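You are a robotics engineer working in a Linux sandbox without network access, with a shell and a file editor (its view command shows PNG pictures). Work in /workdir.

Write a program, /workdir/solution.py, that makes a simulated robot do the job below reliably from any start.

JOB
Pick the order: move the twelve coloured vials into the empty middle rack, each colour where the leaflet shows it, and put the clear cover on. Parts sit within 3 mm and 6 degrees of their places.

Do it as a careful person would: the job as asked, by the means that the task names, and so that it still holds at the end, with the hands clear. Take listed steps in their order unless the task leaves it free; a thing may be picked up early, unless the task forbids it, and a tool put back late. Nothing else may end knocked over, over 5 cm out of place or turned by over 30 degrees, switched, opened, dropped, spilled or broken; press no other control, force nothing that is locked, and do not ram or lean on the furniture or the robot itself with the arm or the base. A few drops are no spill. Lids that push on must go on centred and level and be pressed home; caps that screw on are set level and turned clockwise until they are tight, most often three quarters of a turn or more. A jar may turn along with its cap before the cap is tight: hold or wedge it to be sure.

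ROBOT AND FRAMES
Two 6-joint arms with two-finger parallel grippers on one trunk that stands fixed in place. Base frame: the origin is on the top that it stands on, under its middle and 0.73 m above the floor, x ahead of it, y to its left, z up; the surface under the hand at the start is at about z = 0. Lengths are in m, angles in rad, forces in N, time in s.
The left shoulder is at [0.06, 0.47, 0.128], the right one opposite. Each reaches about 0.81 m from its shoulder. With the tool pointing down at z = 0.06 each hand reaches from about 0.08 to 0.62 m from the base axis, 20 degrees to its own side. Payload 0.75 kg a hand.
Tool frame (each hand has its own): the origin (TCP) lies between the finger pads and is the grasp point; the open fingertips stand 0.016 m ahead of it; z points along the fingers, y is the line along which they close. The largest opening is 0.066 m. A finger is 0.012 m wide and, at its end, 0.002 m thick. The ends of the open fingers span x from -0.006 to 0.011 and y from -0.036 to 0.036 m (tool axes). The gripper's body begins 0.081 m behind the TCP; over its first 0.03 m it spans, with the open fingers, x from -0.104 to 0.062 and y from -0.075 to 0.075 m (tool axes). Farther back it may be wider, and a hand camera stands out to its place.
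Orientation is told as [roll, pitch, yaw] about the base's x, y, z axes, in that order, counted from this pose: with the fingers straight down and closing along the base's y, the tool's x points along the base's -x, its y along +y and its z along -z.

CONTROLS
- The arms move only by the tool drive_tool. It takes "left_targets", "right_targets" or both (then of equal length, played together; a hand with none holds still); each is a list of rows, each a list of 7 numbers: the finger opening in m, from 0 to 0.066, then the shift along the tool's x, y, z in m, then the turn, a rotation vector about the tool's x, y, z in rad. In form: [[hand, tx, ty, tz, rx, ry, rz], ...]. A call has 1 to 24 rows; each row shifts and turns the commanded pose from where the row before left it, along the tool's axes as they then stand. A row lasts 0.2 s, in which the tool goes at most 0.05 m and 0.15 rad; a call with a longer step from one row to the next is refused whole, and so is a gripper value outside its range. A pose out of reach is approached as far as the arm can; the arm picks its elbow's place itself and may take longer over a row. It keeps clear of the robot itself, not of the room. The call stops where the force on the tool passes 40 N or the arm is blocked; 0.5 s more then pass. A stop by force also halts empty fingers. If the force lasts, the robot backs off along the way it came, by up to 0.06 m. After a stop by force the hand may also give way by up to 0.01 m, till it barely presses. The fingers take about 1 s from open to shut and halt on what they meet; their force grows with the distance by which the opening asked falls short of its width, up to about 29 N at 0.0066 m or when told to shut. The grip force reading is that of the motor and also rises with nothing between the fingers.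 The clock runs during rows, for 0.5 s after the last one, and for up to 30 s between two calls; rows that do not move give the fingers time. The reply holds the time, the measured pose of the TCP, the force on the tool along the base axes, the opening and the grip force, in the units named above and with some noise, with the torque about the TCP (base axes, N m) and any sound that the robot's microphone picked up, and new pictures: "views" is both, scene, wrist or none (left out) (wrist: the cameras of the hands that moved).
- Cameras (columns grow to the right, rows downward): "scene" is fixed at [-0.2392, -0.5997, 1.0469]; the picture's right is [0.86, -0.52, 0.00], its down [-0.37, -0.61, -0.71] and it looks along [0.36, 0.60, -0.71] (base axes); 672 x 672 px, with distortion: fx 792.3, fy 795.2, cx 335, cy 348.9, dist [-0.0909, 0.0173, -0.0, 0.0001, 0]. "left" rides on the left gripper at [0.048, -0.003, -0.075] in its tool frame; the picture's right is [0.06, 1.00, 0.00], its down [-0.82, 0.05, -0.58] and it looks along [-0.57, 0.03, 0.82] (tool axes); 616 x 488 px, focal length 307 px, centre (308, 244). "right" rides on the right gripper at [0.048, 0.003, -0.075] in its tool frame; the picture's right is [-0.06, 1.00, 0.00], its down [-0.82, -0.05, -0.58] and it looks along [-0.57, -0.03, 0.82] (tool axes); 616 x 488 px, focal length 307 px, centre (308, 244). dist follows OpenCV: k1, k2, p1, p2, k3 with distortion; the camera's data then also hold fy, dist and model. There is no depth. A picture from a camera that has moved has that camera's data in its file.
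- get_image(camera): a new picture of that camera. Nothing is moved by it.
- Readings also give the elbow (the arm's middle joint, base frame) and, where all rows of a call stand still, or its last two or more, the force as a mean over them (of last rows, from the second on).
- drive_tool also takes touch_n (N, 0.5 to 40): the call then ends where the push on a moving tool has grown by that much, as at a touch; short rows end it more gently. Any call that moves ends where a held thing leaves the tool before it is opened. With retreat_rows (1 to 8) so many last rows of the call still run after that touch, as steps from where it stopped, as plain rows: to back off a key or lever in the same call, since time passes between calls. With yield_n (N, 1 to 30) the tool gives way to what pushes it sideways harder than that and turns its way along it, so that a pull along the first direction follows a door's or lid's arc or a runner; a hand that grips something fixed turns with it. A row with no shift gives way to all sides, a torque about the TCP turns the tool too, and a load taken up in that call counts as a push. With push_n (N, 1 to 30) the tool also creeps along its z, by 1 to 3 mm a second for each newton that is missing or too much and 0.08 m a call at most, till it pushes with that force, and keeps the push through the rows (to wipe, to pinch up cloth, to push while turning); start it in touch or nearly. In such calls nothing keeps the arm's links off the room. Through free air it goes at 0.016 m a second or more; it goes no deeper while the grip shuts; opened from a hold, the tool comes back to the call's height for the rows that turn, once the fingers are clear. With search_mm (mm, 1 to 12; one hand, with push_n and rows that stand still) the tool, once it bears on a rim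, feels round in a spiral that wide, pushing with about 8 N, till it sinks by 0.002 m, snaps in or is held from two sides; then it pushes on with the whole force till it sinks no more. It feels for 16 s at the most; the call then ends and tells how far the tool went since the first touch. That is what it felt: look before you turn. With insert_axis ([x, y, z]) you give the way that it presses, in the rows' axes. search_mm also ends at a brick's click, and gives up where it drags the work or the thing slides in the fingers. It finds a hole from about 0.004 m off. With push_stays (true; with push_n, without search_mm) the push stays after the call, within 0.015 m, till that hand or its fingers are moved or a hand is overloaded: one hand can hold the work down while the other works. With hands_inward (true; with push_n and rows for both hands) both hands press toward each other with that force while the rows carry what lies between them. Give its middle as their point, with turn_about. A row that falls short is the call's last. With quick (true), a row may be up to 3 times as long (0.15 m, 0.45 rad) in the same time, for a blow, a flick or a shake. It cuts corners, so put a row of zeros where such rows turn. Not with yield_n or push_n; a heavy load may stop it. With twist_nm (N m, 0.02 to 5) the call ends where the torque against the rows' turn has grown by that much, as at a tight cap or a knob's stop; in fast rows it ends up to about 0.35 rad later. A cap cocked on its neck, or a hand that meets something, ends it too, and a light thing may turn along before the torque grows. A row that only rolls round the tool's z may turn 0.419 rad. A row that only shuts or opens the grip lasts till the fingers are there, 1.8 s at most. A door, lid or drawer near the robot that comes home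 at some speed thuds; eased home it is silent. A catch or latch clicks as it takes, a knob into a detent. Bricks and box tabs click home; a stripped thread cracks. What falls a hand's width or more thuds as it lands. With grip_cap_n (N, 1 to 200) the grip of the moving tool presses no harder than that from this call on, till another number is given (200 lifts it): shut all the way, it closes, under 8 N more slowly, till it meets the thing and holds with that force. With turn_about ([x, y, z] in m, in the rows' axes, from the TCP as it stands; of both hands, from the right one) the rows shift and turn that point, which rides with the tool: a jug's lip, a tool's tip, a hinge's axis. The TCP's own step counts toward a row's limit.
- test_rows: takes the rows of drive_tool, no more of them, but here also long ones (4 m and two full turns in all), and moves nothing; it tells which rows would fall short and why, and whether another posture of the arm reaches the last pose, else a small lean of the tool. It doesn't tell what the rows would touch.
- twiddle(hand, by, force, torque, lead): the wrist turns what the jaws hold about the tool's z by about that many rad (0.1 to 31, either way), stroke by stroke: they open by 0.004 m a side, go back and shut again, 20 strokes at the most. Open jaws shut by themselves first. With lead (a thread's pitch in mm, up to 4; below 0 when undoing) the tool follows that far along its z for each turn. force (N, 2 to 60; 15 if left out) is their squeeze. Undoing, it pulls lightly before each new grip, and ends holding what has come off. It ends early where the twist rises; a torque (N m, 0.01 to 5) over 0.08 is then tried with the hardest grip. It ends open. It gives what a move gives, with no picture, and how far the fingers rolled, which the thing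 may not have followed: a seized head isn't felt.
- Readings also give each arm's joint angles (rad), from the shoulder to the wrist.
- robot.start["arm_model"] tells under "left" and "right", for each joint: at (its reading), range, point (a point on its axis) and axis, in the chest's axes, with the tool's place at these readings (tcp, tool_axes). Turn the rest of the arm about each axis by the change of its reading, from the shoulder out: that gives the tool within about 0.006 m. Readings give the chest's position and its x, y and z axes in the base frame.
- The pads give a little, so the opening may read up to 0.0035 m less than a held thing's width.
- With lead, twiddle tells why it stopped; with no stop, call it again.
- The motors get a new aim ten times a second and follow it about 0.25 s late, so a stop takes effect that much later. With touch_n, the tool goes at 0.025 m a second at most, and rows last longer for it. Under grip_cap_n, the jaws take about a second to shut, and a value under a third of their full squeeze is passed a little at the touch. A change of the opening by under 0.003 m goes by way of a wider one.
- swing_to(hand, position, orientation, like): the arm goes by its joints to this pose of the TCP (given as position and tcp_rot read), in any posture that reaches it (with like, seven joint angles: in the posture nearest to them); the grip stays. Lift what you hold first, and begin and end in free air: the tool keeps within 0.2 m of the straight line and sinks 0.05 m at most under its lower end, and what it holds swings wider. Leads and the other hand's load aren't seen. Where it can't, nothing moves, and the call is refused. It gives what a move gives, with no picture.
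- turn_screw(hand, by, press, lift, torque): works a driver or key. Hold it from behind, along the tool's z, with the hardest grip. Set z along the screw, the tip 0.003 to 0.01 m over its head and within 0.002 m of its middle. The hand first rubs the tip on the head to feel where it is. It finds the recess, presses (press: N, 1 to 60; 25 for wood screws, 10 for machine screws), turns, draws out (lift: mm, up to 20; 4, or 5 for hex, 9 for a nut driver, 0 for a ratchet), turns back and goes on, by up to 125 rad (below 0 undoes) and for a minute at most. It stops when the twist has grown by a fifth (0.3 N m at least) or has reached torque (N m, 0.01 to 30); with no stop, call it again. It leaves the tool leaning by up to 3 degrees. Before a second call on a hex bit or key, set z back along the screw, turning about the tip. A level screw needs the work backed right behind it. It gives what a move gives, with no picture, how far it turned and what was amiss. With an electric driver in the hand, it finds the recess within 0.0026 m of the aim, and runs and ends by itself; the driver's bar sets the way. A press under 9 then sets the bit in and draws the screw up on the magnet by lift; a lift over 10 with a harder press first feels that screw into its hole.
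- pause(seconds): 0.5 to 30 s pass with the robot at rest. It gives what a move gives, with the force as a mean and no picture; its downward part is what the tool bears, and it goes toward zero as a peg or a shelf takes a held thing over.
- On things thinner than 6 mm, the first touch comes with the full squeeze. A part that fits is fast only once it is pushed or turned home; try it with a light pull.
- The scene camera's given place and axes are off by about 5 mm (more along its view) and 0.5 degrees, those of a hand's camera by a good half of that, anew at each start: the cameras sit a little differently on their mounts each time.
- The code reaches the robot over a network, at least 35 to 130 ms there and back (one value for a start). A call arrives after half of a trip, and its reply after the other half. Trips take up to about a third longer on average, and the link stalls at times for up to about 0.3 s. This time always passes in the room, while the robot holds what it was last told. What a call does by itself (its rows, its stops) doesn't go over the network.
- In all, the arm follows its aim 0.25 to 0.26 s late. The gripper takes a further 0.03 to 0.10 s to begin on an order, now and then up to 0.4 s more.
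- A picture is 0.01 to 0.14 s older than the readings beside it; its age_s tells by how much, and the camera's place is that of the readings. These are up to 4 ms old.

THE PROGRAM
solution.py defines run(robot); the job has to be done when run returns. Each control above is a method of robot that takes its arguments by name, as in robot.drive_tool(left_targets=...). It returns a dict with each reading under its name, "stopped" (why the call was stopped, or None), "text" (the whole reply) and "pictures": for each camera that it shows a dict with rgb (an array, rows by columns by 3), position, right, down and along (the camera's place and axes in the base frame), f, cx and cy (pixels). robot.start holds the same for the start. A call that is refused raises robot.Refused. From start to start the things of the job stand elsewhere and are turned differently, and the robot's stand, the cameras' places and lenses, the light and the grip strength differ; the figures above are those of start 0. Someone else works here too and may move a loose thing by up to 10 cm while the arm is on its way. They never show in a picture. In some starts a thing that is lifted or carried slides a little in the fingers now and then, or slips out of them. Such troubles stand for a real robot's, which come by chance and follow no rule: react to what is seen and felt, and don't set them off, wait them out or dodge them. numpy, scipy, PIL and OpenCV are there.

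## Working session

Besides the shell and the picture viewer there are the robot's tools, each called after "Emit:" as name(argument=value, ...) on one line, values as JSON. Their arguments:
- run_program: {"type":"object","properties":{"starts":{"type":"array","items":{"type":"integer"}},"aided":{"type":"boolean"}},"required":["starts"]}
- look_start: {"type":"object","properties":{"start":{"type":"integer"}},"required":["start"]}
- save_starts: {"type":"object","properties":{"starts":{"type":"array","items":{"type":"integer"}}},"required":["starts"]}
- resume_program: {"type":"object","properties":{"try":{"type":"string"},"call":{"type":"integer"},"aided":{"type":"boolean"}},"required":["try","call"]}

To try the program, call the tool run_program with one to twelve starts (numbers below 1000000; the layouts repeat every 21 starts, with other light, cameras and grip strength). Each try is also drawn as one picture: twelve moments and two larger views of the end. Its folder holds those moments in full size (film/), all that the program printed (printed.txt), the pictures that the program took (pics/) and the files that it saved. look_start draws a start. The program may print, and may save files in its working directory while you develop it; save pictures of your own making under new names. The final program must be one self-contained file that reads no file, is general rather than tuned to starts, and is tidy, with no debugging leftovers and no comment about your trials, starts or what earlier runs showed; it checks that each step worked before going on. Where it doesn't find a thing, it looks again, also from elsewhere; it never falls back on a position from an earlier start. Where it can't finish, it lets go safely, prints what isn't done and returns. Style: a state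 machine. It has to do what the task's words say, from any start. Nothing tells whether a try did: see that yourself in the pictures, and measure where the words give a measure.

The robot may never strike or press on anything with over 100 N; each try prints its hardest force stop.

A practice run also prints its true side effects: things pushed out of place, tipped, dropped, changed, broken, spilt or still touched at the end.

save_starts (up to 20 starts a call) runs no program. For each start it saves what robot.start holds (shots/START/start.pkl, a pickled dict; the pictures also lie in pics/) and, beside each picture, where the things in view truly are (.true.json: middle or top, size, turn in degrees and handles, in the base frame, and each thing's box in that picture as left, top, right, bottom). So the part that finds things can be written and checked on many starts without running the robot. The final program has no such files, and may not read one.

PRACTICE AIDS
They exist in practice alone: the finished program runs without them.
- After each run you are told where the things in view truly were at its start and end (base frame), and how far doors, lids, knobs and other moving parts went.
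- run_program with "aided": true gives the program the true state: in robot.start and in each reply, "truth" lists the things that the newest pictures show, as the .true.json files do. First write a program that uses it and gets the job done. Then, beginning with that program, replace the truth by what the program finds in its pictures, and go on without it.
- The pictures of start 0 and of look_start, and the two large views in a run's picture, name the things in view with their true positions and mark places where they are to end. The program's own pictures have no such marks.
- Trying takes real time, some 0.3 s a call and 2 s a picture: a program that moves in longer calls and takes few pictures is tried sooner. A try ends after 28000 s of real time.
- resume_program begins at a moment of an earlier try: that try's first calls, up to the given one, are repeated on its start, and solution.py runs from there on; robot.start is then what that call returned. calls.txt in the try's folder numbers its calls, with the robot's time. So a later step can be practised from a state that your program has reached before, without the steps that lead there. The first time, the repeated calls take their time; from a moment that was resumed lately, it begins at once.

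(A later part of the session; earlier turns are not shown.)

```bash
cd /workdir; cat src/d_board.py src/e_room.py src/i_plan.py
```

```text
# ----------------------------------------------------------------------------------------------
# Finding the board
# ----------------------------------------------------------------------------------------------
def grid(xs, ys, height):
    x, y = np.meshgrid(xs, ys, indexing="ij")
    return np.stack([x, y, np.full_like(x, height)], -1)


def within(points, centres, half):
    """Whether the points lie over any of the rectangles with these centres."""
    return (np.abs(points[..., None, :2] - np.reshape(centres, (-1, 2))) < half).all(-1).any(-1)


def find_board(views):
    """The robot's base in the board's frame, from views in the base frame; None if no board shows."""
    cell, best = 0.004, (0.0, None)
    shape = grid(np.arange(-40, 41) * cell, np.arange(-85, 86) * cell, 0.0)
    racks, mat = within(shape, RACKS, RACK_HALF), within(shape, (0, 0), MAT_HALF)
    layers = ((RACK_TOP - 0.005, racks - 0.5 * ~racks, lambda rgb: blueness(rgb) > 0.4),
              (BOARD_TOP, 0.5 * (mat & ~racks) - 1.0 * ~mat, lambda rgb: greenness(rgb) > 0.06))
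    masks = [[test(cv2.blur(view.rgb, (3, 3))).astype(np.float32) for view in views] for _, _, test in layers]
    xs, ys = np.arange(0.0, 0.7, cell), np.arange(-0.7, 0.7, cell)
    for yaw in np.radians(np.arange(-24, 25, 1.5)):
        score = 0
        for (height, wanted, _), layer in zip(layers, masks):
            points = grid(xs, ys, height) @ rot_z(yaw).T
            pixels = [view.project(points) for view in views]
            seen = np.max([sample(mask, uv) * view.shows(uv) for view, mask, uv in zip(views, layer, pixels)], axis=0)
            score = score + cv2.matchTemplate(seen, wanted.astype(np.float32), cv2.TM_CCORR)
        i, j = np.unravel_index(score.argmax(), score.shape)
        if score[i, j] > best[0]:
            best = (score[i, j], Pose(rot_z(yaw) @ [xs[i + 40], ys[j + 85], 0.0], rot_z(yaw)))
    find_board.score = best[0] / racks.sum()
    return best[1].inverse() if best[0] > 0.7 * racks.sum() else None


# ----------------------------------------------------------------------------------------------
# Room for the hands
# ----------------------------------------------------------------------------------------------
TRAVEL_HEIGHT = 0.078  # the lowest point of a hand and its load on the way


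@dataclass
class Solid:
    """A box, or a cylinder about its z axis, to keep away from."""
    pose: Pose
    half: tuple
    is_round: bool = False
    margin: float = 0.002

    @property
    def top(self):
        return self.pose.p[2] + np.abs(self.pose.R[2]) @ self.half

    def distance(self, points):
        local = np.abs(self.pose.local(points))
        if self.is_round:
            local = np.stack([np.hypot(local[..., 0], local[..., 1]), local[..., 2]], -1)
        out = local - self.half[-local.shape[-1]:]
        return np.linalg.norm(np.maximum(out, 0), axis=-1) + np.minimum(out.max(-1), 0)


def upright(centre, half, top, **options):
    """A solid on the table that reaches up to top."""
    return Solid(Pose(np.r_[centre[:2], top - 0.5], np.eye(3)), (*half, 0.5), **options)


def fixtures(base):
    """The table, the board with its racks, the camera post and the arms' bases."""
    solids = [upright((0, 0), (2.0, 2.0), 0.0, margin=-0.001), upright((0, 0), BOARD_HALF, BOARD_TOP, margin=-0.001),
              upright(base.p, (0.055, 0.055), 0.12, is_round=True, margin=0.01),
              upright(base.apply([-0.03, 0, 0]), (0.06, 0.06), 0.8, is_round=True, margin=0.01)]
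    for centre in RACKS:
        solids += [upright(centre, RACK_HALF + 0.007, 0.015, margin=0.0), upright(centre, RACK_HALF, RACK_TOP - 0.003)]
    return solids + [upright(base.apply([0.06, y, 0]), (0.1, 0.1), 0.09, is_round=True) for y in (-0.47, 0.47)]


def hand_spheres(opening):
    """Spheres (x, y, z, radius) that outline a hand, in the tool frame."""
    spheres = []
    for side in (-1, 1):
        for depth in (0, 0.005, 0.011, 0.018, 0.026, 0.035, 0.046, 0.058):
            corners = finger_section(depth, opening, side)
            for share in np.linspace(0, 1, 3 + int(depth / 0.02)):
                spheres += [[*point, 0.05 * depth] for point in corners[:2] + share * (corners[2:] - corners[:2])]
        spheres += [[x, side * (opening / 2 + y), z, 0.01] for x in (-0.02, 0, 0.02) for y in (0.015, 0.031)
                    for z in (-0.05, -0.068)]
    spheres += [[x, y, -0.091, 0.014] for x in (-0.03, 0.01, 0.052) for y in np.linspace(-0.065, 0.065, 9)]
    spheres += [[x, y, -0.104, 0.014] for x in (-0.094, -0.07, -0.05) for y in (-0.017, 0, 0.017)]
    spheres += [[0.05, 0, -0.08, 0.014], [-0.08, 0, -0.13, 0.035], [0, 0, -0.14, 0.05], [0, 0, -HAND, 0.045]]
    return np.array(spheres)


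def place_spheres(spheres, positions, axes):
    return positions[:, None] + spheres[:, :3] @ np.swapaxes(axes, 1, 2)


def clearance(solids, spheres, positions, axes, enough=0.02):
    """For many tool poses, how much room the spheres have beyond the solids' margins."""
    points, room = place_spheres(spheres, positions, axes), np.full(len(positions), enough)
    for solid in solids:
        near = solid.distance(positions) < 0.3
        which = np.nonzero(near[:, None] & (points[..., 2] - spheres[:, 3] < solid.top + enough))
        np.minimum.at(room, which[0], solid.distance(points[which]) - spheres[which[1], 3] - solid.margin)
    return room


def arm_clearance(arm, solids, spheres, q):
    """For many joint readings, how much room the hand's spheres have, and the forearm beside tall things."""
    positions, axes, elbows = arm.links(q)
    forearm = elbows + np.linspace(0, 1, 7)[:, None, None] * (positions - axes[..., 2] * HAND - elbows)
    rooms = [solid.distance(forearm).min(0) - 0.04 - solid.margin for solid in solids if solid.top > 0.15]
    return np.min(rooms + [clearance(solids, spheres, positions, axes)], axis=0)


def tool_axes(yaw, tilt):
    """The fingers point down, tilted towards the heading yaw; they close across that heading."""
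    return rot_z(yaw) @ rot_y(-np.asarray(tilt)) @ TOOL_DOWN


def raised(pose, spheres, height=TRAVEL_HEIGHT):
    """The pose, lifted if need be until the spheres are above height."""
    return pose.shifted(max(height - (pose.apply(spheres[:, :3])[:, 2] - spheres[:, 3]).min(), 0) * UP)


def rate_poses(arm, solids, spheres, positions, axes, lift=0.06):
    """How good tool poses are to come down to, by room and by the joints' ease; -inf where they won't do."""
    rating = np.full(len(positions), -np.inf)
    q = arm.joints_for(positions, axes)
    able = np.flatnonzero(joint_margin(q) > 0)
    if len(able) == 0:
        return rating
    positions, axes, q = positions[able], axes[able], q[able]
    ease = np.minimum(joint_margin(q), joint_margin(arm.joints_for(positions + lift * UP, axes)))
    room = arm_clearance(arm, solids, spheres, q)
    value = -3 * np.exp(-room / 0.003) - np.exp(-ease / 0.15) - 0.08 * np.abs(q[:, 5]) - 0.15 * np.abs(q[:, 3])
    guarded = upright(arm.frames()[0].p, (0.1, 0.1), 0.135, is_round=True)  # the robot keeps its hand out of about this
    value -= 5 * ramp(clearance([guarded], spheres, positions, axes), 0.014, -0.016)
    for pose in arm.failures:
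        value -= 3 * (np.linalg.norm((positions - pose.p)[:, :2], axis=1) < 0.02) * ((axes * pose.R).sum((1, 2)) > 2.95)
    rating[able] = np.where((room > 0) & (ease > 0), value, -np.inf)
    return rating


def rise_clear(arm, spheres, look=False, height=TRAVEL_HEIGHT):
    above = raised(arm.tool, spheres, height)
    if above.p[2] > arm.tool.p[2] + 0.003:
        arm.move(above, look=look, exact=False)


def travel(arm, target, solids, spheres, look=False):
    """Goes up to travel height and across, to target or to a pose above it."""
    rise_clear(arm, spheres)
    end = raised(target, spheres)
    goal = arm.joints_for(end.p, end.R)
    shares = np.linspace(0, 1, int(np.abs(goal - arm.q).max() / 0.07) + 3)[:, None]
    bulge, best = np.abs(np.sin(np.pi * shares)) ** 0.7, (-np.inf, None)
    for swing, arch in itertools.product((0, 0.2, 0.45), (0, 0.05, 0.1, 0.17, 0.25, 0.35, 0.5)):
        path = arm.q + shares * (goal - arm.q) - bulge * [swing * np.sign(arm.q[0] + goal[0]), arch, 0, 0, 0, 0]
        room = arm_clearance(arm, solids, spheres, path)
        if room[1:].min() > best[0] + 0.0005:
            best = (room[1:].min(), path[1:])
        if best[0] > min(0.009, room[-1] - 0.002):
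            break
    if best[0] < min(room[0], 0) - 0.002:
        raise OutOfReach("there is no free way")
    arm.follow(best[1], look, stay_high=True)


def viewpoint(arm, point, distance, solids, spheres, heading=0.0):
    """A pose from which the hand's camera sees point, facing that heading if it can; None if there is none."""
    yaws, tilts = (a.ravel() for a in np.meshgrid(np.radians(np.arange(-180, 180, 15)), np.radians(np.arange(-20, 51, 10))))
    axes = tool_axes(yaws, tilts)
    positions = point - axes @ (arm.mount.p + distance * unit(np.array([-0.25, 0.0, 1.0])))
    rating = rate_poses(arm, solids, spheres, positions, axes, 0.0) + np.cos(yaws - heading) - 2 * np.abs(tilts + 0.1)
    best = rating.argmax()
    return Pose(positions[best], axes[best]) if np.isfinite(rating[best]) else None


# ----------------------------------------------------------------------------------------------
# Planning. A hold is the pose of a thing in the tool frame. A vial goes into its well in a hold
# that is nearly in line with the fingers. If it can't be taken so, it is first stood up on a free
# spot, and before that, if need be, laid down with a heading that lets it be stood up.
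# ----------------------------------------------------------------------------------------------
PINCH = np.array([0.0033, 0.0, 0.012])  # where the fingers meet a thing, in the tool frame
RELEASE_GAP = 0.022  # of the fingers, as they let go between other vials
SPINS = rot_z(np.radians(np.arange(0, 360, 15)))
RELEASE_HEIGHT = SEATED + 0.004  # of a cap, as its vial is let go in a well
HANDLE_GRIP = np.array([0.0, 0.0, HANDLE_TOP - 0.0105])


def hold_at(point, tilt, pinch=PINCH):
    """The hold in which a point of a thing lies at the pinch, with the fingers tilted against its z."""
    axes = tool_axes(0.0, np.radians(tilt)).T
    return Pose(pinch - axes @ point, axes)


SHALLOW = PINCH + 0.0015 * UP  # keeps the fingertips off what a vial lies on
IN_LINE = [hold_at(np.zeros(3), tilt) for tilt in (0, 10, 20, 30)]
SLANTED = [hold_at(np.zeros(3), tilt, SHALLOW) for tilt in (42, 52, 60, -45, -52)]
ACROSS = [hold_at(-along * UP, sign * tilt, SHALLOW) for along in (0.0, 0.012, 0.022, 0.03)
          for sign in (1, -1) for tilt in (60, 75, 90, 105, 120, 135)]


@dataclass
class Move:
    """An arm's pose for taking or leaving a thing in a hold, and how good that is."""
    value: float
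    arm: Arm = None
    tool: Pose = None
    hold: Pose = None
    well: int = None

    def __bool__(self):
        return bool(np.isfinite(self.value))


NO_MOVE = Move(-np.inf)


def best_of(moves):
    return max(moves, key=lambda move: move.value, default=NO_MOVE)


def rate_hold(arm, hold, positions, axes, solids, opening):
    """Ratings and tool poses for a thing at many poses in one hold."""
    axes = axes @ hold.R.T
    positions = positions - axes @ hold.p
    return rate_poses(arm, solids, hand_spheres(opening), positions, axes), positions, axes


def best_move(arm, hold, positions, axes, solids, opening, bonus=0.0):
    rating, positions, axes = rate_hold(arm, hold, positions, axes, solids, opening)
    best = (rating + bonus).argmax()
    return Move((rating + bonus)[best], arm, Pose(positions[best], axes[best]), hold)


def pick_move(arm, hold, vial, solids):
    axes = frame_along(vial.axis) @ SPINS
    slope = np.abs(axes[:, 2, 1])
    return best_move(arm, hold, vial.pose.p, axes, solids, Vial.gap, np.where(slope < 0.3, -3 * slope, -np.inf))


def free_spots(solids, count=36):
    """Well-spread places on the board, or on the table beside it, with the most room around them."""
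    spots = grid(np.arange(-0.24, 0.13, 0.01), np.arange(-0.34, 0.345, 0.01), 0.0).reshape(-1, 3)
    on_board = within(spots, (0, 0), BOARD_HALF - 0.03)
    spots = (spots + BOARD_TOP * on_board[:, None] * UP)[on_board | ~within(spots, (0, 0), BOARD_HALF + 0.035)]
    room = np.min([solid.distance(spots + 0.02 * UP) for solid in solids if solid.top > BOARD_TOP + 0.001], axis=0)
    value, chosen = np.minimum(room, 0.05) + spots[:, 2] - 0.01 * np.hypot(*spots[:, :2].T), []
    for k in np.argsort(-value):
        if room[k] > 0.03 and len(chosen) < count and all(np.linalg.norm(spots[k] - other) > 0.035 for other in chosen):
            chosen.append(spots[k])
    return np.array(chosen).reshape(-1, 3)


class Planner:
    """Plans a vial's way into a well or, if the well is None, just aside; among solids that don't include it."""

    def __init__(self, arms, well, solids):
        self.arms, self.well, self.solids = arms, well, solids
        self.spots = free_spots(solids)
        self.where, self.turns = np.repeat(self.spots, len(SPINS), axis=0), np.tile(SPINS, (len(self.spots), 1, 1))
        self.onward = {}  # the value of going on from each resting pose

    def insert_move(self, arm, hold):
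        tilt = np.arctan2(-hold.R[0, 2], -hold.R[2, 2])
        if self.well is None or not -0.2 < tilt < 0.66 or hold.local(PINCH)[2] < -0.012:
            return NO_MOVE
        way_in = np.r_[WELLS[self.well], RACK_TOP + 0.012] + np.arange(5)[:, None] * 0.01 * UP
        if min(solid.distance(way_in).min() for solid in self.solids) < 0.008:
            return NO_MOVE
        move = best_move(arm, hold, np.r_[WELLS[self.well], RELEASE_HEIGHT], SPINS, self.solids, RELEASE_GAP, -abs(tilt))
        move.well = self.well
        return move

    def stand_move(self, arm, hold):
        caps = self.where - FOOT
        if "standing" not in self.onward:
            ways = [Move(0.0, other, None, way) if self.well is None else self.insert_move(other, way)
                    for way in IN_LINE for other in self.arms]
            values = [way.value + rate_hold(way.arm, way.hold, caps, self.turns, self.solids, Vial.gap)[0]
                      for way in sorted(ways, key=lambda way: -way.value)[:2] if way]
            best = np.max(values + [np.full(len(caps), -np.inf)], axis=0).reshape(-1, len(SPINS)).max(1)
            self.onward["standing"] = np.repeat(best, len(SPINS))
        return best_move(arm, hold, caps, self.turns, self.solids, Vial.gap, self.onward["standing"] - 2.5)

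    def lay_move(self, arm, hold):
        level = self.turns @ frame_along([1.0, 0.0, 0.0])
        caps = self.where + CAP_RADIUS * UP + 0.017 * level[:, :, 2]
        if arm not in self.onward:
            self.onward[arm] = np.max([rate_hold(arm, way, caps, level @ rot_z(spin), self.solids, Vial.gap)[0] + value
                                       for way in SLANTED[1::3] for value in [self.stand_move(arm, way).value]
                                       for spin in (0.0, np.pi)], axis=0)
        return best_of(best_move(arm, hold, caps, level @ rot_z(spin), self.solids, Vial.gap, self.onward[arm] - 1.5)
                       for spin in (0.0, np.pi))

    def leave_move(self, arm, hold, insert=True):
        """Where a vial in this hold should go."""
        move = self.insert_move(arm, hold) if insert else NO_MOVE
        if move.value < -3.0 and len(self.spots):
            move = best_of([move, self.stand_move(arm, hold)])
        if move.value < -7.0 and len(self.spots):
            move = best_of([move, self.lay_move(arm, hold)])
        return move

    def take_move(self, vial):
        """The best way to take the vial, with the value of what follows added."""
        best = NO_MOVE
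        stages = [(IN_LINE, self.insert_move, -4.5), (IN_LINE + SLANTED, self.stand_move, -8.5),
                  (ACROSS, self.lay_move, -np.inf)]
        for holds, leave, enough in stages[:3 if len(self.spots) else 1]:
            picks = [pick_move(arm, hold, vial, self.solids) for arm in self.arms for hold in holds]
            for pick in sorted(picks, key=lambda pick: -pick.value)[:8]:
                if pick.value > best.value:
                    pick.value += leave(pick.arm, pick.hold).value
                    best = best_of([best, pick])
            if best.value > enough:
                break
        return best


def seat_move(arm, hold, solids):
    return best_move(arm, hold, RACK_LEDGE * UP, rot_z(np.array([0, np.pi])), solids, Cover.gap)


def cover_move(arms, cover, solids):
    """The best way to take the cover by its handle so that it can be put on the rack."""
    moves = []
    for arm, tilt in itertools.product(arms, (0, 10, 20, 30, 40, -10, -20, -30)):
        hold = hold_at(HANDLE_GRIP, tilt) @ Pose(np.zeros(3), rot_z(np.pi / 2))
        pick = best_move(arm, hold, cover.pose.p, cover.pose.R @ rot_z(np.array([0, np.pi])), solids, Cover.gap, -abs(tilt) / 60)
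        pick.value += seat_move(arm, hold, solids).value
        moves.append(pick)
    return best_of(moves)
```

```bash
cd /workdir; cat src/f_vials.py
```

```text
# ----------------------------------------------------------------------------------------------
# Fitting a thing's edges to pictures
# ----------------------------------------------------------------------------------------------
def measure_body(view, pose, model, reach):
    """Edge strengths across the model's edges, and how these move as its pose is nudged."""
    pieces, kind = model.edges(pose, view.pose.p)
    a, b, outside = (view.project(pose.apply(pieces[:, k])) for k in range(3))
    normal = outward_normals(a, b, outside)
    use = view.shows((a + b) / 2 - 2 * normal, 1) & view.shows((a + b) / 2 + 2 * normal, 1)
    if not use.any():
        return np.zeros((0, 2 * reach + 1)), np.zeros((0, 2 * reach + 1)), np.zeros((0, 6)), kind[use]
    middle = pieces[use, :2].mean(1)
    moved = np.stack([view.project(pose.nudged(1e-6 * e).apply(middle)) for e in np.eye(6)], -1)
    jacobian = np.einsum("ni,nij->nj", normal[use], moved - view.project(pose.apply(middle))[..., None]) / 1e-6
    colours = edge_profiles(view.rgb.astype(np.float32), a[use], b[use], normal[use], reach, along=3)
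    return *model.strengths(colours, kind[use]), jacobian, kind[use]


@dataclass
class Fit:
    pose: Pose
    found: int = 0  # the edges that the pictures bear out
    share: float = 0.0  # of those that they should show


def fit_body(views, guess, model, spread):
    """Fits the model to the views, from a guess at its pose that is off by spread."""
    def measure(pose, reach):
        return [np.concatenate(part) for part in zip(*(measure_body(view, pose, model, reach) for view in views))]

    information, jacobian = np.linalg.inv(spread), measure(guess, 3)[2] if views else ()
    if len(jacobian) < 6:
        return Fit(guess)
    reach = int(np.clip(2.5 * np.percentile(np.sqrt(((jacobian @ spread) * jacobian).sum(1)), 80), 5, 40))
    strength, _, jacobian, _ = measure(guess, reach)
    pose = guess.nudged(best_nudge(np.clip(strength, 0, 1), jacobian, spread))
    for reach, scale in ((6, 2.0), (5, 1.0), (4, 0.7)):
        strength, sharp, jacobian, kind = measure(pose, reach)
        if len(jacobian) < 6:
            return Fit(guess)
        near = 1 - 0.5 * np.linspace(-1, 1, strength.shape[1]) ** 2
        offsets, height = peak_offsets(np.minimum(strength, 1 + 0.1 * strength) * near, sharp)
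        weights = np.clip(2 * height - 0.5, 0, 1)
        step, _ = robust_step(jacobian, offsets, weights, information, pose.step_to(guess), scale)
        pose = pose.nudged(step)
    agree = (weights > 0.2) & (np.abs(offsets - jacobian @ step) < 1.2)
    return Fit(pose, agree.sum(), agree.sum() / (len(agree) + 2))


def doubt(shift, angle):
    """A pose's covariance from standard deviations of its position and of its turn."""
    return np.diag(np.r_[np.broadcast_to(shift, 3), np.broadcast_to(angle, 3)] ** 2)


def turned(spread, axes):
    """A pose's covariance, given in these axes, in the outer ones."""
    both = np.kron(np.eye(2), axes)
    return both @ spread @ both.T


class Thing:
    """Something that is moved. Its kind tells its edges and their strengths, the spheres that outline it,
    the gap between the fingers that takes it, and its play in their grip."""
    pose: Pose

    def refit(self, views, spread):
        """Corrects its pose, which is off by spread, from the views; returns the share of its edges found."""
        fit = fit_body(views, self.pose, self, spread)
        self.pose = fit.pose
        return fit.share

    def drop(self, pose):
        """Takes it to have fallen straight down from a pose."""
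        points = pose.apply(self.spheres[:, :3])
        self.pose = pose.shifted(-(points[:, 2] - self.spheres[:, 3] - support(points)).min() * UP)


def rise(values):
    """The change across each place of a profile."""
    padded = np.concatenate([values[:, :1], values, values[:, -1:]], 1)
    return padded[:, 2:] - padded[:, :-2]


# ----------------------------------------------------------------------------------------------
# Vials. A vial's pose is that of its cap's middle, with z pointing away from the foot.
# ----------------------------------------------------------------------------------------------
COLOURS = ("red", "yellow", "green", "black")
RED, YELLOW, GREEN, BLACK = range(4)
FOOT = np.array([0.0, 0.0, CAP_LENGTH / 2 - VIAL_LENGTH])
LIQUID = (-0.0385, -0.027)  # where the amber part ends and begins
SEATED = WELL_FLOOR - FOOT[2]  # a cap's height in a rack
CAP_EDGE, TUBE_EDGE, LIQUID_EDGE = range(3)


def cap_shades(rgb):
    """How much a colour is that of a red, yellow, green or black cap; then its log brightness."""
    log = log_colour(rgb)
    a, b, level = log[..., 0] - log[..., 1], log[..., 2] - log[..., 1], log.max(-1)
    return np.stack([ramp(a - np.maximum(b, 0), 0.25, 0.55) * ramp(a + b, -0.1, 0.2),
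                     ramp(-b, 0.3, 0.7) * ramp(a, -0.5, -0.3) * ramp(a, 0.8, 0.6),
                     ramp(-a - b, 0.55, 1.0) * ramp(-a, 0.35, 0.6),
                     ramp(level, 5.1, 4.5) * ramp(b, 1.0, 0.75) * ramp(b, -0.25, -0.05) * ramp(np.abs(a), 0.6, 0.4),
                     level], -1).astype(np.float32)


def circle(count):
    angles = np.arange(count) * 2 * np.pi / count
    return np.stack([np.cos(angles), np.sin(angles)], 1)


def frame_along(axis):
    """Axes whose z is the given one."""
    axis = unit(np.asarray(axis, float))
    y = unit(np.cross(axis, np.where(np.abs(axis[..., 2:]) < 0.9, UP, [1.0, 0.0, 0.0])))
    return np.stack([np.cross(y, axis), y, axis], -1)


def support(points):
    """The height of the table, board or rack under the points."""
    return np.where(within(points, RACKS, DECK_HALF), RACK_TOP, BOARD_TOP * within(points, (0, 0), BOARD_HALF))


@dataclass(eq=False)
class Vial(Thing):
    colour: int
    pose: Pose
    score: float = 0.0  # how well the pictures bear it out
    spheres = np.array([[0, 0, z, CAP_RADIUS] for z in np.linspace(FOOT[2] + CAP_RADIUS, 0, 5)])
    gap, play = 0.026, doubt([0.001, 0.0005, 0.0015], [0.012, 0.03, 0.012])

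    @property
    def axis(self):
        return self.pose.R[:, 2]

    @property
    def foot(self):
        return self.pose.apply(FOOT)

    @property
    def well(self):
        """The well that it stands in, or None."""
        apart = np.linalg.norm(WELLS - self.pose.p[:2], axis=1)
        return int(apart.argmin()) if apart.min() < 0.004 and abs(self.pose.p[2] - SEATED) < 0.004 else None

    def confirmed(self, views):
        """Refits it, and tells whether the views show a vial of its colour there."""
        views = [view for view in views if view.faces(self.pose.p)]
        return (self.refit(views, doubt([0.0007, 0.0007, 0.001], 0.015)) > 0.4
                and cap_votes(views, self.pose.p, self.colour)[0] > 0.1)

    def solid(self):
        return Solid(Pose(self.pose.apply(FOOT + UP * VIAL_LENGTH / 2), self.pose.R),
                     (CAP_RADIUS, CAP_RADIUS, VIAL_LENGTH / 2), is_round=True)

    def edges(self, pose, eye):
        """Short pieces of its visible edges, in its own frame: both ends and a point outside; and their kinds."""
        eye = pose.local(eye)
        towards, pieces, kinds = np.arctan2(eye[1], eye[0]), [], []

        def at(radius, angle, z):
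            return [radius * np.cos(towards + angle), radius * np.sin(towards + angle), z]

        def arc(radius, z, outwards, far, kind):
            for angle in np.linspace(-1.0, 1.0, 7) + np.pi * far:
                pieces.append([at(radius, angle - 0.12, z), at(radius, angle + 0.12, z), at(radius, angle, z + outwards)])
                kinds.append(kind)

        def sides(radius, heights, kind):
            for z, angle in itertools.product(heights, np.array([-1, 1]) * np.arccos(radius / max(np.hypot(*eye[:2]), 0.008))):
                pieces.append([at(radius, angle, z - 0.0015), at(radius, angle, z + 0.0015), at(radius + 0.002, angle, z)])
                kinds.append(kind)

        top = CAP_LENGTH / 2
        arc(CAP_RADIUS - 0.0004, top, 0.002, eye[2] > top, CAP_EDGE)
        arc(TUBE_RADIUS, 0.0006 - top, -0.002, False, CAP_EDGE)
        sides(CAP_RADIUS + 0.0002, (-0.0045, 0.0, 0.0045), CAP_EDGE)
        sides(TUBE_RADIUS, np.arange(-0.011, -0.038, -0.0037), TUBE_EDGE)
        arc(TUBE_RADIUS, LIQUID[1], 0.002, False, LIQUID_EDGE)
        arc(TUBE_RADIUS, LIQUID[0], -0.002, False, LIQUID_EDGE)
        pieces, kinds = np.array(pieces), np.array(kinds)
        middle = pieces[:, :2].mean(1)
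        past_cap = middle + (eye - middle) * np.clip((-top - middle[:, 2:]) / (eye[2] - middle[:, 2:]), 0, 1)
        hidden = (kinds != CAP_EDGE) & (eye[2] > -top) & (np.hypot(*past_cap[:, :2].T) < CAP_RADIUS + 0.0007)
        hidden |= pose.apply(middle)[:, 2] < support(pose.apply(middle)) + 0.001
        return pieces[~hidden], kinds[~hidden]

    def strengths(self, colours, kind):
        log, shades = log_colour(colours), cap_shades(colours)
        change, sharp = np.linalg.norm(rise(log), axis=-1), np.linalg.norm(rise(colours), axis=-1)
        own, level = shades[..., self.colour] * (self.colour != BLACK), shades[..., 4]
        dark = shades[..., BLACK] if self.colour == BLACK else ramp(level, 3.9, 3.5)  # as any cap is in the hand's shadow
        cap = np.maximum(change / 0.5 * np.roll(own, 2, axis=1) * (1 - np.roll(own, -2, axis=1)),
                         rise(level) / 0.3 * np.roll(dark, 2, axis=1))
        amber = -rise(log[..., 1] - log[..., 2]) / 0.12
        return (np.choose(kind[:, None], (cap, change / 0.25, amber)),
                np.where(kind[:, None] == LIQUID_EDGE, amber, sharp))


def shade_map(view):
    """The view's cap shades, without the board's black clips and yellow label."""
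    shades = cap_shades(cv2.GaussianBlur(view.rgb, (0, 0), 0.8))
    corners = np.array(list(itertools.product((-1, 1), repeat=3)))
    patches = [(YELLOW, np.r_[LABEL_CENTRE, BOARD_TOP] + corners * np.r_[LABEL_HALF + 0.001, 0])]
    for rack, (centre, half), sign in itertools.product(RACKS, CLIPS, corners[::2, :2]):
        patches.append((BLACK, np.r_[rack + sign * centre, BOARD_TOP + 0.003] + corners * np.r_[half, 0.003]))
    for colour, points in patches:
        if view.pose.local(points)[:, 2].min() > 0.02:
            patch = np.zeros(view.free.shape, np.uint8)
            cv2.fillConvexPoly(patch, cv2.convexHull(np.rint(view.project(points)).astype(np.int32)), 1)
            shades[patch > 0, colour] = 0
    return np.ascontiguousarray(shades[..., :4]), np.ascontiguousarray(shades[..., 4])


def cap_evidence(view, points):
    """How much the view shows a cap of each colour at the points, and how much it counts there."""
    if view.shades is None:
        view.shades = shade_map(view)
    pattern = np.concatenate([[[0, 0]], 0.0048 * circle(6), 0.0115 * circle(10)])
    sight = unit(points - view.pose.p)
    uv = view.project(points[..., None, :] + pattern @ np.swapaxes(frame_along(sight)[..., :2], -1, -2))
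    shown = view.shows(uv, 1)
    shades, level = (sample(image, uv) for image in view.shades)
    inner, ring = shades[..., :7, :].mean(-2), shades[..., 7:, :].mean(-2)
    alone = ramp(ring, 0.7, 0.3)
    around = np.sort(np.where(shown[..., 7:], level[..., 7:], 9.0), -1)[..., 2]
    alone[..., BLACK] = ramp(around - level[..., :7].mean(-1), 0.1, 0.55)
    return inner ** 2 * alone, shown[..., :7].all(-1) * ramp(-sight[..., 2], 0.3, 0.8)


def cap_votes(views, points, colour):
    """The views' weighted verdict on a cap at the points, and how many of them show it."""
    evidence, weight = zip(*(cap_evidence(view, points) for view in views))
    evidence, weight = np.array(evidence)[..., colour], np.array(weight)
    return (evidence * weight).sum(0) / (weight.sum(0) + 0.6), ((evidence > 0.2) & (weight > 0.1)).sum(0)


def cap_pixels(view):
    """Pixels and colours of the spots in one view that look like caps."""
    uv = grid(np.arange(2, view.free.shape[1], 3.0), np.arange(2, view.free.shape[0], 3.0), 0)[..., :2]
    points = view.on_level(uv, 0.03)
    near = within(points, (0, 0), BOARD_HALF + 0.17) & view.shows(uv)
    evidence = np.zeros(uv.shape[:2] + (4,), np.float32)
    found, weight = cap_evidence(view, points[near])
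    evidence[near] = found * (weight[:, None] > 0.1)
    smooth = cv2.GaussianBlur(evidence, (0, 0), 1.0)
    i, j, colour = np.nonzero((smooth == cv2.dilate(smooth, np.ones((5, 5)))) & (evidence > 0.3))
    return uv[i, j], colour


def body_evidence(views, cap, axes):
    """For many axes: how much the views show a vial's tube running from the cap against each."""
    total, count = np.zeros(len(axes)), 0.5
    along = np.array([-0.012, -0.017, -0.022, -0.030, -0.033, -0.036])
    for view in views:
        sight = unit(cap - view.pose.p)
        across = np.cross(axes, sight)
        line = cap + along[:, None] * axes[:, None]
        uv = view.project(line[:, :, None] + np.array([-0.0072, -0.0038, 0, 0.0038, 0.0072])[:, None] * unit(across)[:, None, None])
        log = log_colour(sample(cv2.blur(view.rgb, (2, 2)), uv))
        warm = (log[..., 1:4, 0] + log[..., 1:4, 1]).mean(-1) / 2 - log[..., 1:4, 2].mean(-1)
        amber = ramp(warm[:, 3:].min(1) - warm[:, :3].mean(1), 0.05, 0.3) * ramp(np.abs(warm[:, :3]).mean(1), 0.6, 0.4)
        edges = ramp(np.linalg.norm(log[:, :, [0, 4]] - log[:, :, [1, 3]], axis=-1), 0.05, 0.4).mean((1, 2))
        total += (0.7 * amber + 0.3 * edges) * view.shows(uv[:, 4, 2]) * ramp(np.linalg.norm(across, axis=1), 0.15, 0.35)
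        count += 1
    return total / count


def vial_guesses(views, cap):
    """Poses of a vial with this cap, their doubt and how likely they are: in a well, standing, or with the
    foot resting somewhere."""
    steps = np.arange(2500) + 0.5
    height = 1 - steps / 1800
    axes = np.c_[np.sqrt(1 - height ** 2)[:, None] * np.c_[np.cos(2.39996 * steps), np.sin(2.39996 * steps)], height]
    feet = cap + FOOT[2] * axes
    gaps = feet[:, 2] - TUBE_RADIUS * np.hypot(*axes[:, :2].T) - support(feet)
    through_well = within(cap - axes * (cap[2] - RACK_TOP) / np.maximum(axes[:, 2:], 0.1), WELLS, 0.004) & (height > 0.8)
    axes = axes[((gaps > -0.006) | through_well) & (gaps < 0.01)]
    floor, apart = float(support(cap)), np.linalg.norm(WELLS - cap[:2], axis=1)
    if apart.min() < 0.005 and abs(cap[2] - SEATED) < 0.007:
        yield Pose(np.r_[WELLS[apart.argmin()], SEATED], np.eye(3)), doubt([0.001, 0.001, 0.0003], 0.003), 0.8
    elif abs(cap[2] + FOOT[2] - floor) < 0.007:
        yield (Pose(np.r_[cap[:2], floor - FOOT[2]], np.eye(3)), doubt([0.002, 0.002, 0.0003], 0.003),
               body_evidence(views, cap, UP[None])[0] + 0.2)
    body = body_evidence(views, cap, axes) if len(axes) else np.zeros(0)
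    while (body > 0.12).any():
        best = body.argmax()
        yield Pose(cap, frame_along(axes[best])), doubt(0.002, 0.1), body[best]
        body[axes @ axes[best] > 0.92] = 0


def shape_vial(views, cap, colour):
    """The vial that best fits a cap."""
    best = Vial(colour, Pose(cap, np.eye(3)))
    best.scores = [0, 0]
    for pose, spread, likely in itertools.islice(vial_guesses(views, cap), 12):
        vial = Vial(colour, pose)
        share = vial.refit(views, spread)
        vial.score = (share + 0.5 * likely) * (share > 0.42)
        vial.scores = [share, likely]
        best = max(best, vial, key=lambda entry: entry.score)
        if share > 0.75:
            break
    return best


def looks_empty(views, well):
    """Whether the views show the rack's blue where a vial in that well would be."""
    points = np.c_[np.tile(WELLS[well], (3, 1)), np.linspace(RACK_TOP, SEATED, 3)]
    blue = [blueness(sample(view.rgb, view.project(points))) for view in views if all(map(view.faces, points))]
    return len(blue) > 1 and np.mean(blue) > 0.66


def find_vials(views, solids, known):
    """The known vials and, best first, those that two or more views show; solids are where none can be."""
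    heights, near = np.arange(0.004, 0.072, 0.002), np.array(list(itertools.product((-0.002, 0, 0.002), repeat=3)))
    spots = [(view, *cap_pixels(view)) for view in views]
    rays = np.concatenate([np.stack([view.on_level(uv, height) for height in heights], 1) for view, uv, _ in spots])
    colours, caps = np.concatenate([colour for _, _, colour in spots]), []
    for colour in np.unique(colours):
        points = rays[colours == colour]
        votes, count = cap_votes(views, points, colour)
        best = (votes * (count >= 2)).argmax(1)
        rows = np.flatnonzero((votes * (count >= 2)).max(1) > 0.2)
        points = points[rows, best[rows]]
        for _ in range(2 if len(rows) else 0):
            weight = cap_votes(views, points[:, None] + near, colour)[0][..., None] ** 4
            points = points + (weight * near).sum(1) / weight.sum(1)
        if len(rows):
            caps += zip(cap_votes(views, points, colour)[0], points, itertools.repeat(int(colour)))
    found, tried = [], []
    for votes, cap, colour in sorted(caps, key=lambda entry: -entry[0]):
        if (votes < 0.2 or any(kind == colour and np.linalg.norm(cap - other) < 0.009 for kind, other in tried)
                or any(vial.solid().distance(cap) < 0.002 for vial in known + [vial for vial in found if vial.score > 1.6])
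                or min(solid.distance(cap) for solid in solids) < 0.003):
            continue
        tried.append((colour, cap))
        found.append(shape_vial([view for view in views if view.faces(cap)], cap, colour))
        found[-1].score += 0.7 * votes
        found[-1].scores = np.array([votes] + found[-1].scores + [found[-1].score])
    vials = list(known)
    for vial in sorted(found, key=lambda vial: -vial.score):
        middle = vial.pose.apply(vial.spheres[:, :3])
        if vial.score > 1.15 and all(other.solid().distance(middle).min() > 0.002 for other in vials):
            vials.append(vial)
    return vials
```

```bash
cd /workdir; cat src/j_job.py
```

```text
# ----------------------------------------------------------------------------------------------
# The job, as a state machine
# ----------------------------------------------------------------------------------------------
STATIONS = ((-0.03, 0.08), (-0.11, 0.14), (-0.2, 0.07), (-0.2, 0.22), (-0.17, 0.35), (-0.11, 0.27),
            (-0.03, 0.33), (0.03, 0.2), (0.11, 0.33), (0.13, 0.2), (0.09, 0.07))  # x and |y| of what is looked at
FAR_STATIONS = ((-0.28, 0.15), (-0.1, 0.48), (0.05, 0.48), (0.2, 0.45), (0.22, 0.3))
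RACK_STATIONS = np.array([[0.0, -0.05, 0.05], [0.03, 0.0, 0.05], [0.0, 0.05, 0.05], [-0.03, 0.0, 0.05]])
# Kept clear of until the first survey has shown what is there: the leaflet's side, and all that lies about.
UNSEEN = [Solid(Pose(np.array([0.273, 0.0, 0.105]), rot_y(np.radians(30))), (0.05, 0.4, 0.15)),
          upright((0, 0), (0.25, 0.65), 0.068)]
MOST_TROUBLES, MOST_SECONDS, MOST_TRIES = 30, 2150, 8
# How a load may have slid in the fingers: its turn about the line along which they close, its further doubt
# beyond its play, and how many more of its edges have to show so than if it had stayed.
SLIDE = doubt([0.004, 0.0, 0.006], [0.0, 0.13, 0.0])
SLIDES = [(0.0, SLIDE, 3.5), (0.0, SLIDE + doubt(0.002, 0.06), 6.0)] + [
    (sign * pitch, SLIDE, 5.5 * (1 + pitch)) for pitch in (0.3, 0.6, 1.0) for sign in (1, -1)]


class State(Enum):
    FIND_BOARD = auto()
    SURVEY = auto()
    CHOOSE = auto()
    TAKE = auto()
    CARRY = auto()
    INSERT = auto()
    SET_DOWN = auto()
    CHECK_RACK = auto()
    CHOOSE_COVER = auto()
    PUT_COVER = auto()
    CHECK_COVER = auto()
    RECOVER = auto()
    FINISH = auto()
    DONE = auto()


class Job:
    def __init__(self, robot):
        self.robot, self.random = robot, np.random.default_rng(0)
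        self.arms = [Arm(robot, "right"), Arm(robot, "left")]
        self.arm = self.arms[1]  # the arm at work; the other one is parked
        self.leaflet = self.order = self.cover = None
        self.vials, self.towel, self.stocked = [], [], set(range(12, len(WELLS)))
        self.thing = self.origin = self.move = self.hold = self.planner = None  # what is being moved, and how
        self.surveys = self.troubles = self.tries = 0
        self.trouble = None
        self.misses = 0  # surveys since a vial last went in
        self.filled = self.covered = False

    def run(self):
        state = State.FIND_BOARD
        while state is not State.DONE:
            try:
                state = getattr(self, state.name.lower())()
            except (Trouble, self.robot.Refused) as trouble:
                print(f"{state.name}: {trouble}")
                self.trouble, self.troubles = trouble, self.troubles + 1
                if state in (State.TAKE, State.INSERT, State.SET_DOWN, State.PUT_COVER) and not self.has_lost():
                    self.move.arm.failures.append(self.move.tool)
                state = (State.RECOVER if self.troubles < MOST_TROUBLES else
                         State.FINISH if self.troubles < MOST_TROUBLES + 3 else State.DONE)
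        if not self.filled:
            print("Not done: wells", ", ".join(f"{'ABC'[well // 4]}{well % 4 + 1}" for well in self.open_wells()) or "unchecked")
        print("The order is picked and covered." if self.covered else "Not done: the cover is not on.")

    # -- what is known ------------------------------------------------------------------------
    def solids(self, without=()):
        """All that a hand has to keep away from, but for the thing that it is after."""
        solids = fixtures(self.arm.base) + self.towel + ([self.leaflet.solid()] if self.leaflet else UNSEEN)
        solids += [upright(WELLS[well], (CAP_RADIUS,) * 2, SEATED + CAP_LENGTH / 2, is_round=True) for well in self.stocked]
        solids += [vial.solid() for vial in self.vials if vial is not self.thing and vial not in without]
        return solids + (self.cover.solids() if self.cover and self.cover is not self.thing else [])

    def spheres(self):
        hand = hand_spheres(max(self.arm.opening, self.arm.width))
        if self.hold is None:
            return hand
        return np.concatenate([hand, np.c_[self.hold.apply(self.thing.spheres[:, :3]), self.thing.spheres[:, 3]]])

    def placed(self, vial):
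        return vial.well is not None and vial.well < 12 and self.order[vial.well] == vial.colour

    def open_wells(self):
        filled = {vial.well for vial in self.vials if self.placed(vial)}
        return [well for well in range(12) if well not in filled]

    def holds(self):
        return self.arm.opening == 0 and self.arm.width > 0.006

    def has_lost(self):
        return self.hold is not None and not self.holds()

    def is_late(self):
        return self.arm.time > MOST_SECONDS

    def locate(self, view):
        standing = [vial.pose.apply(UP * CAP_LENGTH / 2) for vial in self.vials if vial.axis[2] > 0.9]
        return self.arm.locate(view, standing)

    def look(self):
        view = self.arm.picture()
        self.locate(view)
        return view

    def look_at_load(self):
        """Locates the hand and finds how the thing now sits in its fingers; False if the picture doesn't tell."""
        if self.has_lost():
            raise Trouble("the hand has lost what it held")
        self.thing.pose = self.arm.tool @ self.hold
        view = self.look()
        tool = self.arm.tool

        def fit(pitch, spread):
            pivoted = Pose(PINCH - rot_y(pitch) @ PINCH, rot_y(pitch)) @ self.hold
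            return fit_body([view], tool @ pivoted, self.thing, turned(self.thing.play + spread, tool.R))

        best = fit(0.0, 0.0)
        to_beat = best.found
        for pitch, spread, handicap in SLIDES if best.share < 0.62 else ():
            slid = fit(pitch, spread)
            if slid.share > 0.5 and slid.found - handicap > to_beat:
                best, to_beat = slid, slid.found - handicap
        if best.share > 0.3:
            self.hold = tool.inverse() @ best.pose
        self.thing.pose = tool @ self.hold
        return best.share > 0.3

    def plan(self, vial, well, without=()):
        """Plans the vial's way into the well, or aside; tells whether there is one."""
        self.thing = vial
        self.planner = Planner(self.arms, well, self.solids(without))
        self.move = self.planner.take_move(vial)
        return bool(self.move)

    def plan_room(self, vial, well):
        """Plans to stand aside one of the few vials that keep the fingers from this one."""
        apart = {other: vial.solid().distance(other.pose.p) for other in self.vials if other is not vial}
        in_the_way = sorted((other for other in apart if apart[other] < 0.045), key=apart.get)
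        if not self.plan(vial, well, in_the_way):
            return False
        for other in in_the_way[::-1]:
            if self.plan(vial, well, set(in_the_way) - {other}):
                in_the_way.remove(other)
        return any(self.plan(other, None) for other in in_the_way)

    # -- moves that several states share ------------------------------------------------------
    def go(self, target, look=False):
        travel(self.arm, target, self.solids(), self.spheres(), look)

    def rise(self, look=False, height=TRAVEL_HEIGHT):
        rise_clear(self.arm, self.spheres(), look, height)

    def park(self):
        base = self.arm.base
        self.go(Pose(base.apply([0.25, self.arm.shoulder[1], 0.22]), base.R @ TOOL_DOWN))

    def use(self, arm):
        if arm is not self.arm:
            self.park()
            self.arm = arm

    def views_of(self, points, distance, heading=0.0):
        """Pictures of the points, not yet located, with the fingers wide open."""
        self.thing, views = None, []
        self.rise()
        self.arm.opening = WIDE_OPEN
        for point in points:
            pose = viewpoint(self.arm, point, distance, self.solids(), self.spheres(), heading)
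            if pose is not None:
                try:
                    self.go(pose, look=True)
                    views.append(self.arm.picture())
                except OutOfReach:
                    self.arm.failures.append(pose)
        return views

    def located_views_of(self, points, distance, heading=0.0):
        views = self.views_of(points, distance, heading)
        for view in views:
            self.locate(view)
        return views

    def is_in_place(self, vial, views):
        """Whether the views, or else closer ones without their glare, show a vial in the well that wants it."""
        pose, looks = vial.pose, itertools.chain([views], (
            self.located_views_of([vial.pose.p], 0.135, heading) for heading in (0.0, 2.0, -2.0)))
        for views in looks:
            if vial.confirmed(views) and self.placed(vial):
                return True
            vial.pose = pose
        return False

    def lower(self, place, height):
        """Brings the load over its place, then down to a height above it, and looks again.
        Returns the tool's pose with the load in its place; None if the load has slid too far for that."""
        planned = self.hold
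        self.go(place @ self.hold.inverse(), look=True)
        for low in (False, True):
            if low:
                self.arm.move((place @ self.hold.inverse()).shifted(height * UP), look=True)
            self.look_at_load()
            if np.linalg.norm(planned.step_to(self.hold) / [0.007, 0.007, 0.015, 0.2, 0.2, 0.2]) > 1:
                self.rise(look=True)
                return None
        return place @ self.hold.inverse()

    def let_go(self, opening):
        """Opens the fingers, draws them straight up, and looks."""
        self.arm.grip(opening)
        self.hold = None
        self.arm.creep(self.arm.tool.shifted(0.012 * UP), stride=0.004)
        self.arm.move(raised(self.arm.tool.shifted(0.025 * UP), self.spheres()), look=True, exact=False)
        return self.look()

    # -- the states ---------------------------------------------------------------------------
    def find_board(self):
        pictures = self.robot.start["pictures"]
        if self.troubles:
            for arm in self.arms:
                arm.start_from(Pose(np.zeros(3), np.eye(3)))
                arm.move(Pose(np.array([0.25, arm.shoulder[1] * self.random.uniform(0.4, 1), 0.25]), tool_axes(0.0, 0.3)), 0.03)
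            pictures = {camera: self.robot.get_image(camera=camera)["pictures"][camera] for camera in pictures}
        base = find_board([View(pictures["scene"])]) or find_board([View(picture) for picture in pictures.values()])
        if base is None:
            raise Trouble("the board is not in sight")
        for arm in self.arms:
            arm.start_from(base)
        return State.SURVEY

    def survey(self):
        """Each hand looks over its half of the table, each time from other places."""
        views, again = [], self.surveys > 0
        if self.is_late():
            return State.FINISH
        for arm in (self.arms[::-1] if again and self.arm is self.arms[1] else self.arms):
            self.use(arm)
            stations = np.array(STATIONS + FAR_STATIONS * (self.misses > 1)) * (1, np.sign(arm.shoulder[1]))
            stations += again * self.random.uniform(-0.025, 0.025, stations.shape)
            distance, heading = (0.27, 0.0) + again * self.random.uniform((-0.06, -0.5), (0.0, 0.5))
            own = self.views_of(np.c_[stations, np.full(len(stations), 0.02)], distance, heading)
            if not again:
                arm.calibrate_mount(own)
            if sum(self.locate(view) for view in own) < 3:
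                raise Trouble("the hand's camera does not recognise the board")
            views += own
        self.surveys, self.misses = self.surveys + 1, self.misses + 1
        self.leaflet = find_leaflet(views) or self.leaflet
        if self.order is None and self.leaflet:
            self.order = self.leaflet.read(views)
        if self.order is None:
            raise Trouble("the leaflet cannot be read")
        self.towel, self.cover = [Towel(views)], find_cover(views, [self.cover.pose] if self.cover else [])
        if self.filled:
            return State.CHOOSE_COVER
        found = [vial for vial in self.vials if self.placed(vial) and self.is_in_place(vial, views)]
        found = find_vials(views, fixtures(self.arm.base) + [self.leaflet.solid()] + self.towel, found)
        self.vials = [vial for colour in range(len(COLOURS))
                      for vial in [vial for vial in found if vial.colour == colour][:sum(self.order == colour)]]
        self.stocked -= {vial.well for vial in self.vials} | {well for well in self.stocked if looks_empty(views, well)}
        return State.CHOOSE

    def choose(self):
        """Picks the next well, row by row as the leaflet has it, and a vial for it; first one that has fallen on the rack."""
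        wells, loose = self.open_wells(), [vial for vial in self.vials if not self.placed(vial)]
        if not wells:
            return State.CHECK_RACK
        if self.is_late():
            return State.FINISH
        shoulders = np.array([arm.frames()[0].p[:2] for arm in self.arms])
        cost = np.zeros((len(wells), len(loose)))
        for (i, well), (j, vial) in itertools.product(enumerate(wells), enumerate(loose)):
            shoulder = shoulders[np.linalg.norm(shoulders - vial.pose.p[:2], axis=1).argmin()]
            cost[i, j] = (((WELLS[well] - shoulder) ** 2).sum() + 10 * (vial.colour != self.order[well])
                          - 0.002 * (12 - well) * (vial is self.thing))
        pairs = [(wells[i], loose[j]) for i, j in zip(*linear_sum_assignment(cost)) if cost[i, j] < 5]
        for well, vial in pairs:
            if within(vial.pose.apply(vial.spheres[:, :3]), RACKS[0], RACK_HALF).any():
                if self.plan(vial, well) or self.plan_room(vial, well):
                    return State.TAKE
        if self.misses < 3 and wells[0] not in dict(pairs):
            raise Trouble(f"no {COLOURS[self.order[wells[0]]]} vial is in sight")
        if any(self.plan(vial, well) for well, vial in pairs):
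            return State.TAKE
        raise Trouble("no vial that is needed can be reached")

    def take(self):
        """Grips the chosen thing, if a close look finds it where it was, and lifts it."""
        thing, target = self.thing, self.move.tool
        self.use(self.move.arm)
        self.rise()
        self.arm.opening = thing.gap
        seen = thing.pose = target @ self.move.hold
        self.go(target.shifted(0.03 * UP), look=True)
        for height in (None, 0.025):
            if height is not None:
                if self.arm.tool.p[2] < target.p[2] + height + 0.012:
                    break
                self.arm.move(target.shifted(height * UP), look=True)
            view = self.look()
            share = thing.refit([view], doubt([0.002, 0.002, 0.0006 if view.located else 0.002], [0.004, 0.004, 0.03]))
            if share < 0.4 or np.linalg.norm(thing.pose.p - seen.p) > 0.007:
                thing.pose = seen
                raise Trouble("the thing to take is not where it was")
            target = thing.pose @ self.move.hold.inverse()
        self.tries, self.origin = 0, thing.pose
        self.arm.move(target.shifted(0.018 * UP))
        if self.arm.creep(target, stride=0.004) > 0.004:
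            raise Trouble("the fingers met something")
        self.arm.grip(0.0)
        if not self.holds() or self.arm.width > 0.016:
            raise Trouble("the grip missed")
        self.hold = self.arm.tool.inverse() @ thing.pose
        self.hold = self.hold.shifted([0, -self.hold.apply(thing.pose.local(target.apply(PINCH)))[1], 0])
        if within(thing.pose.p, RACKS, RACK_HALF) and self.arm.creep(self.arm.tool.shifted(0.024 * UP), stride=0.004) > 0.004:
            self.let_go(thing.gap)
            raise Trouble("the thing sticks in the rack")
        self.rise(look=True)
        return State.CARRY

    def carry(self):
        """Sees how the load is held, and decides where it goes: back where it was if nothing else works."""
        self.tries += 1 if self.look_at_load() else MOST_TRIES
        if self.thing is self.cover:
            self.move, state = seat_move(self.arm, self.hold, self.solids()), State.PUT_COVER
        else:
            self.move = self.planner.leave_move(self.arm, self.hold, insert=self.tries < MOST_TRIES - 2)
            state = State.SET_DOWN if self.move.well is None else State.INSERT
        if self.tries < MOST_TRIES and self.move:
            return state
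        self.move = Move(0.0, self.arm, self.origin @ self.hold.inverse(), self.hold)
        self.arm.failures.append(self.move.tool)
        return State.SET_DOWN

    def insert(self):
        vial = self.thing
        target = self.lower(self.move.tool @ self.hold, 0.032)
        if target is None:
            return State.CARRY
        aside = unit(target.R[:, 0] * (1, 1, 0)) * 0.0015 * (self.tries > 2) * (-1) ** self.tries
        if self.arm.creep(target.shifted(aside), self.hold.apply(FOOT)) > 0.011:
            self.arm.creep(self.arm.tool.shifted(0.012 * UP), self.hold.apply(FOOT), stride=0.004)
            self.rise(look=True)
            return State.CARRY
        vial.pose = Pose(np.r_[WELLS[self.move.well], SEATED], np.eye(3))
        if not self.is_in_place(vial, [self.let_go(RELEASE_GAP)]):
            raise Trouble("the vial does not sit in its well")
        self.misses = 0
        return State.CHOOSE

    def set_down(self):
        thing, place = self.thing, self.move.tool @ self.hold
        target = self.lower(place, 0.02)
        if target is None:
            return State.CARRY
        self.arm.creep(target.shifted(-0.003 * UP), self.hold.p)
        thing.pose = Pose(np.r_[self.arm.tool.apply(self.hold.p)[:2], place.p[2]], place.R)
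        if thing.refit([self.let_go(thing.gap)], doubt([0.003, 0.003, 0.0006], [0.004, 0.004, 0.05])) < 0.4:
            raise Trouble("the thing is not where it was put")
        return State.CHOOSE_COVER if self.filled else State.CHOOSE

    def check_rack(self):
        views = self.located_views_of(RACK_STATIONS, 0.22)
        if not all(self.is_in_place(vial, views) for vial in self.vials):
            raise Trouble("the rack does not look like the leaflet")
        self.filled = True
        return State.CHOOSE_COVER

    def choose_cover(self):
        if self.cover is None:
            raise Trouble("the cover is not in sight")
        if self.cover.seated:
            self.covered = True
        if self.covered or self.is_late():
            return State.FINISH
        self.thing = self.cover
        self.move = cover_move(self.arms, self.cover, self.solids())
        if not self.move:
            raise Trouble("the cover cannot be reached")
        return State.TAKE

    def put_cover(self):
        """Lowers the cover over the vials and presses it onto the rack's ledge."""
        place = self.move.tool @ self.hold
        target = self.lower(place, 0.02)
        if target is None:
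            return State.CARRY
        if self.arm.creep(target.shifted(-0.008 * UP), self.hold.p) > 0.012:
            self.rise(look=True)
            return State.CARRY
        self.cover.pose = place
        self.let_go(self.cover.gap)
        return State.CHECK_COVER

    def check_cover(self):
        if self.cover.refit(self.located_views_of(RACK_STATIONS, 0.22), doubt(0.002, 0.03)) < 0.4:
            raise Trouble("the cover is not seen on the rack")
        return State.CHOOSE_COVER

    def recover(self):
        """Goes on with what is still held; else lets go, gets clear, and looks anew if something may have moved."""
        if self.surveys == 0:
            return State.FIND_BOARD
        if self.has_lost():
            self.thing.drop(self.arm.tool @ self.hold)
        elif self.hold is not None:
            self.rise(look=True)
            return State.CARRY
        elif self.arm.opening == 0:
            self.arm.grip(min(self.arm.width + 0.012, WIDE_OPEN))
        elif isinstance(self.trouble, OutOfReach) and self.order is not None:
            return State.CHOOSE_COVER if self.filled else State.CHOOSE
        self.hold = None
        self.rise(height=0.125)
        return State.SURVEY

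    def finish(self):
        """Sets down what is still held, and takes the hand away."""
        if self.hold is not None and self.holds():
            self.arm.creep(self.arm.tool.shifted(-self.arm.tool.p[2] * UP), stride=0.005)
            self.let_go(self.thing.gap)
        self.thing = self.hold = None
        if self.surveys:
            self.park()
        return State.DONE


def run(robot):
    Job(robot).run()
```

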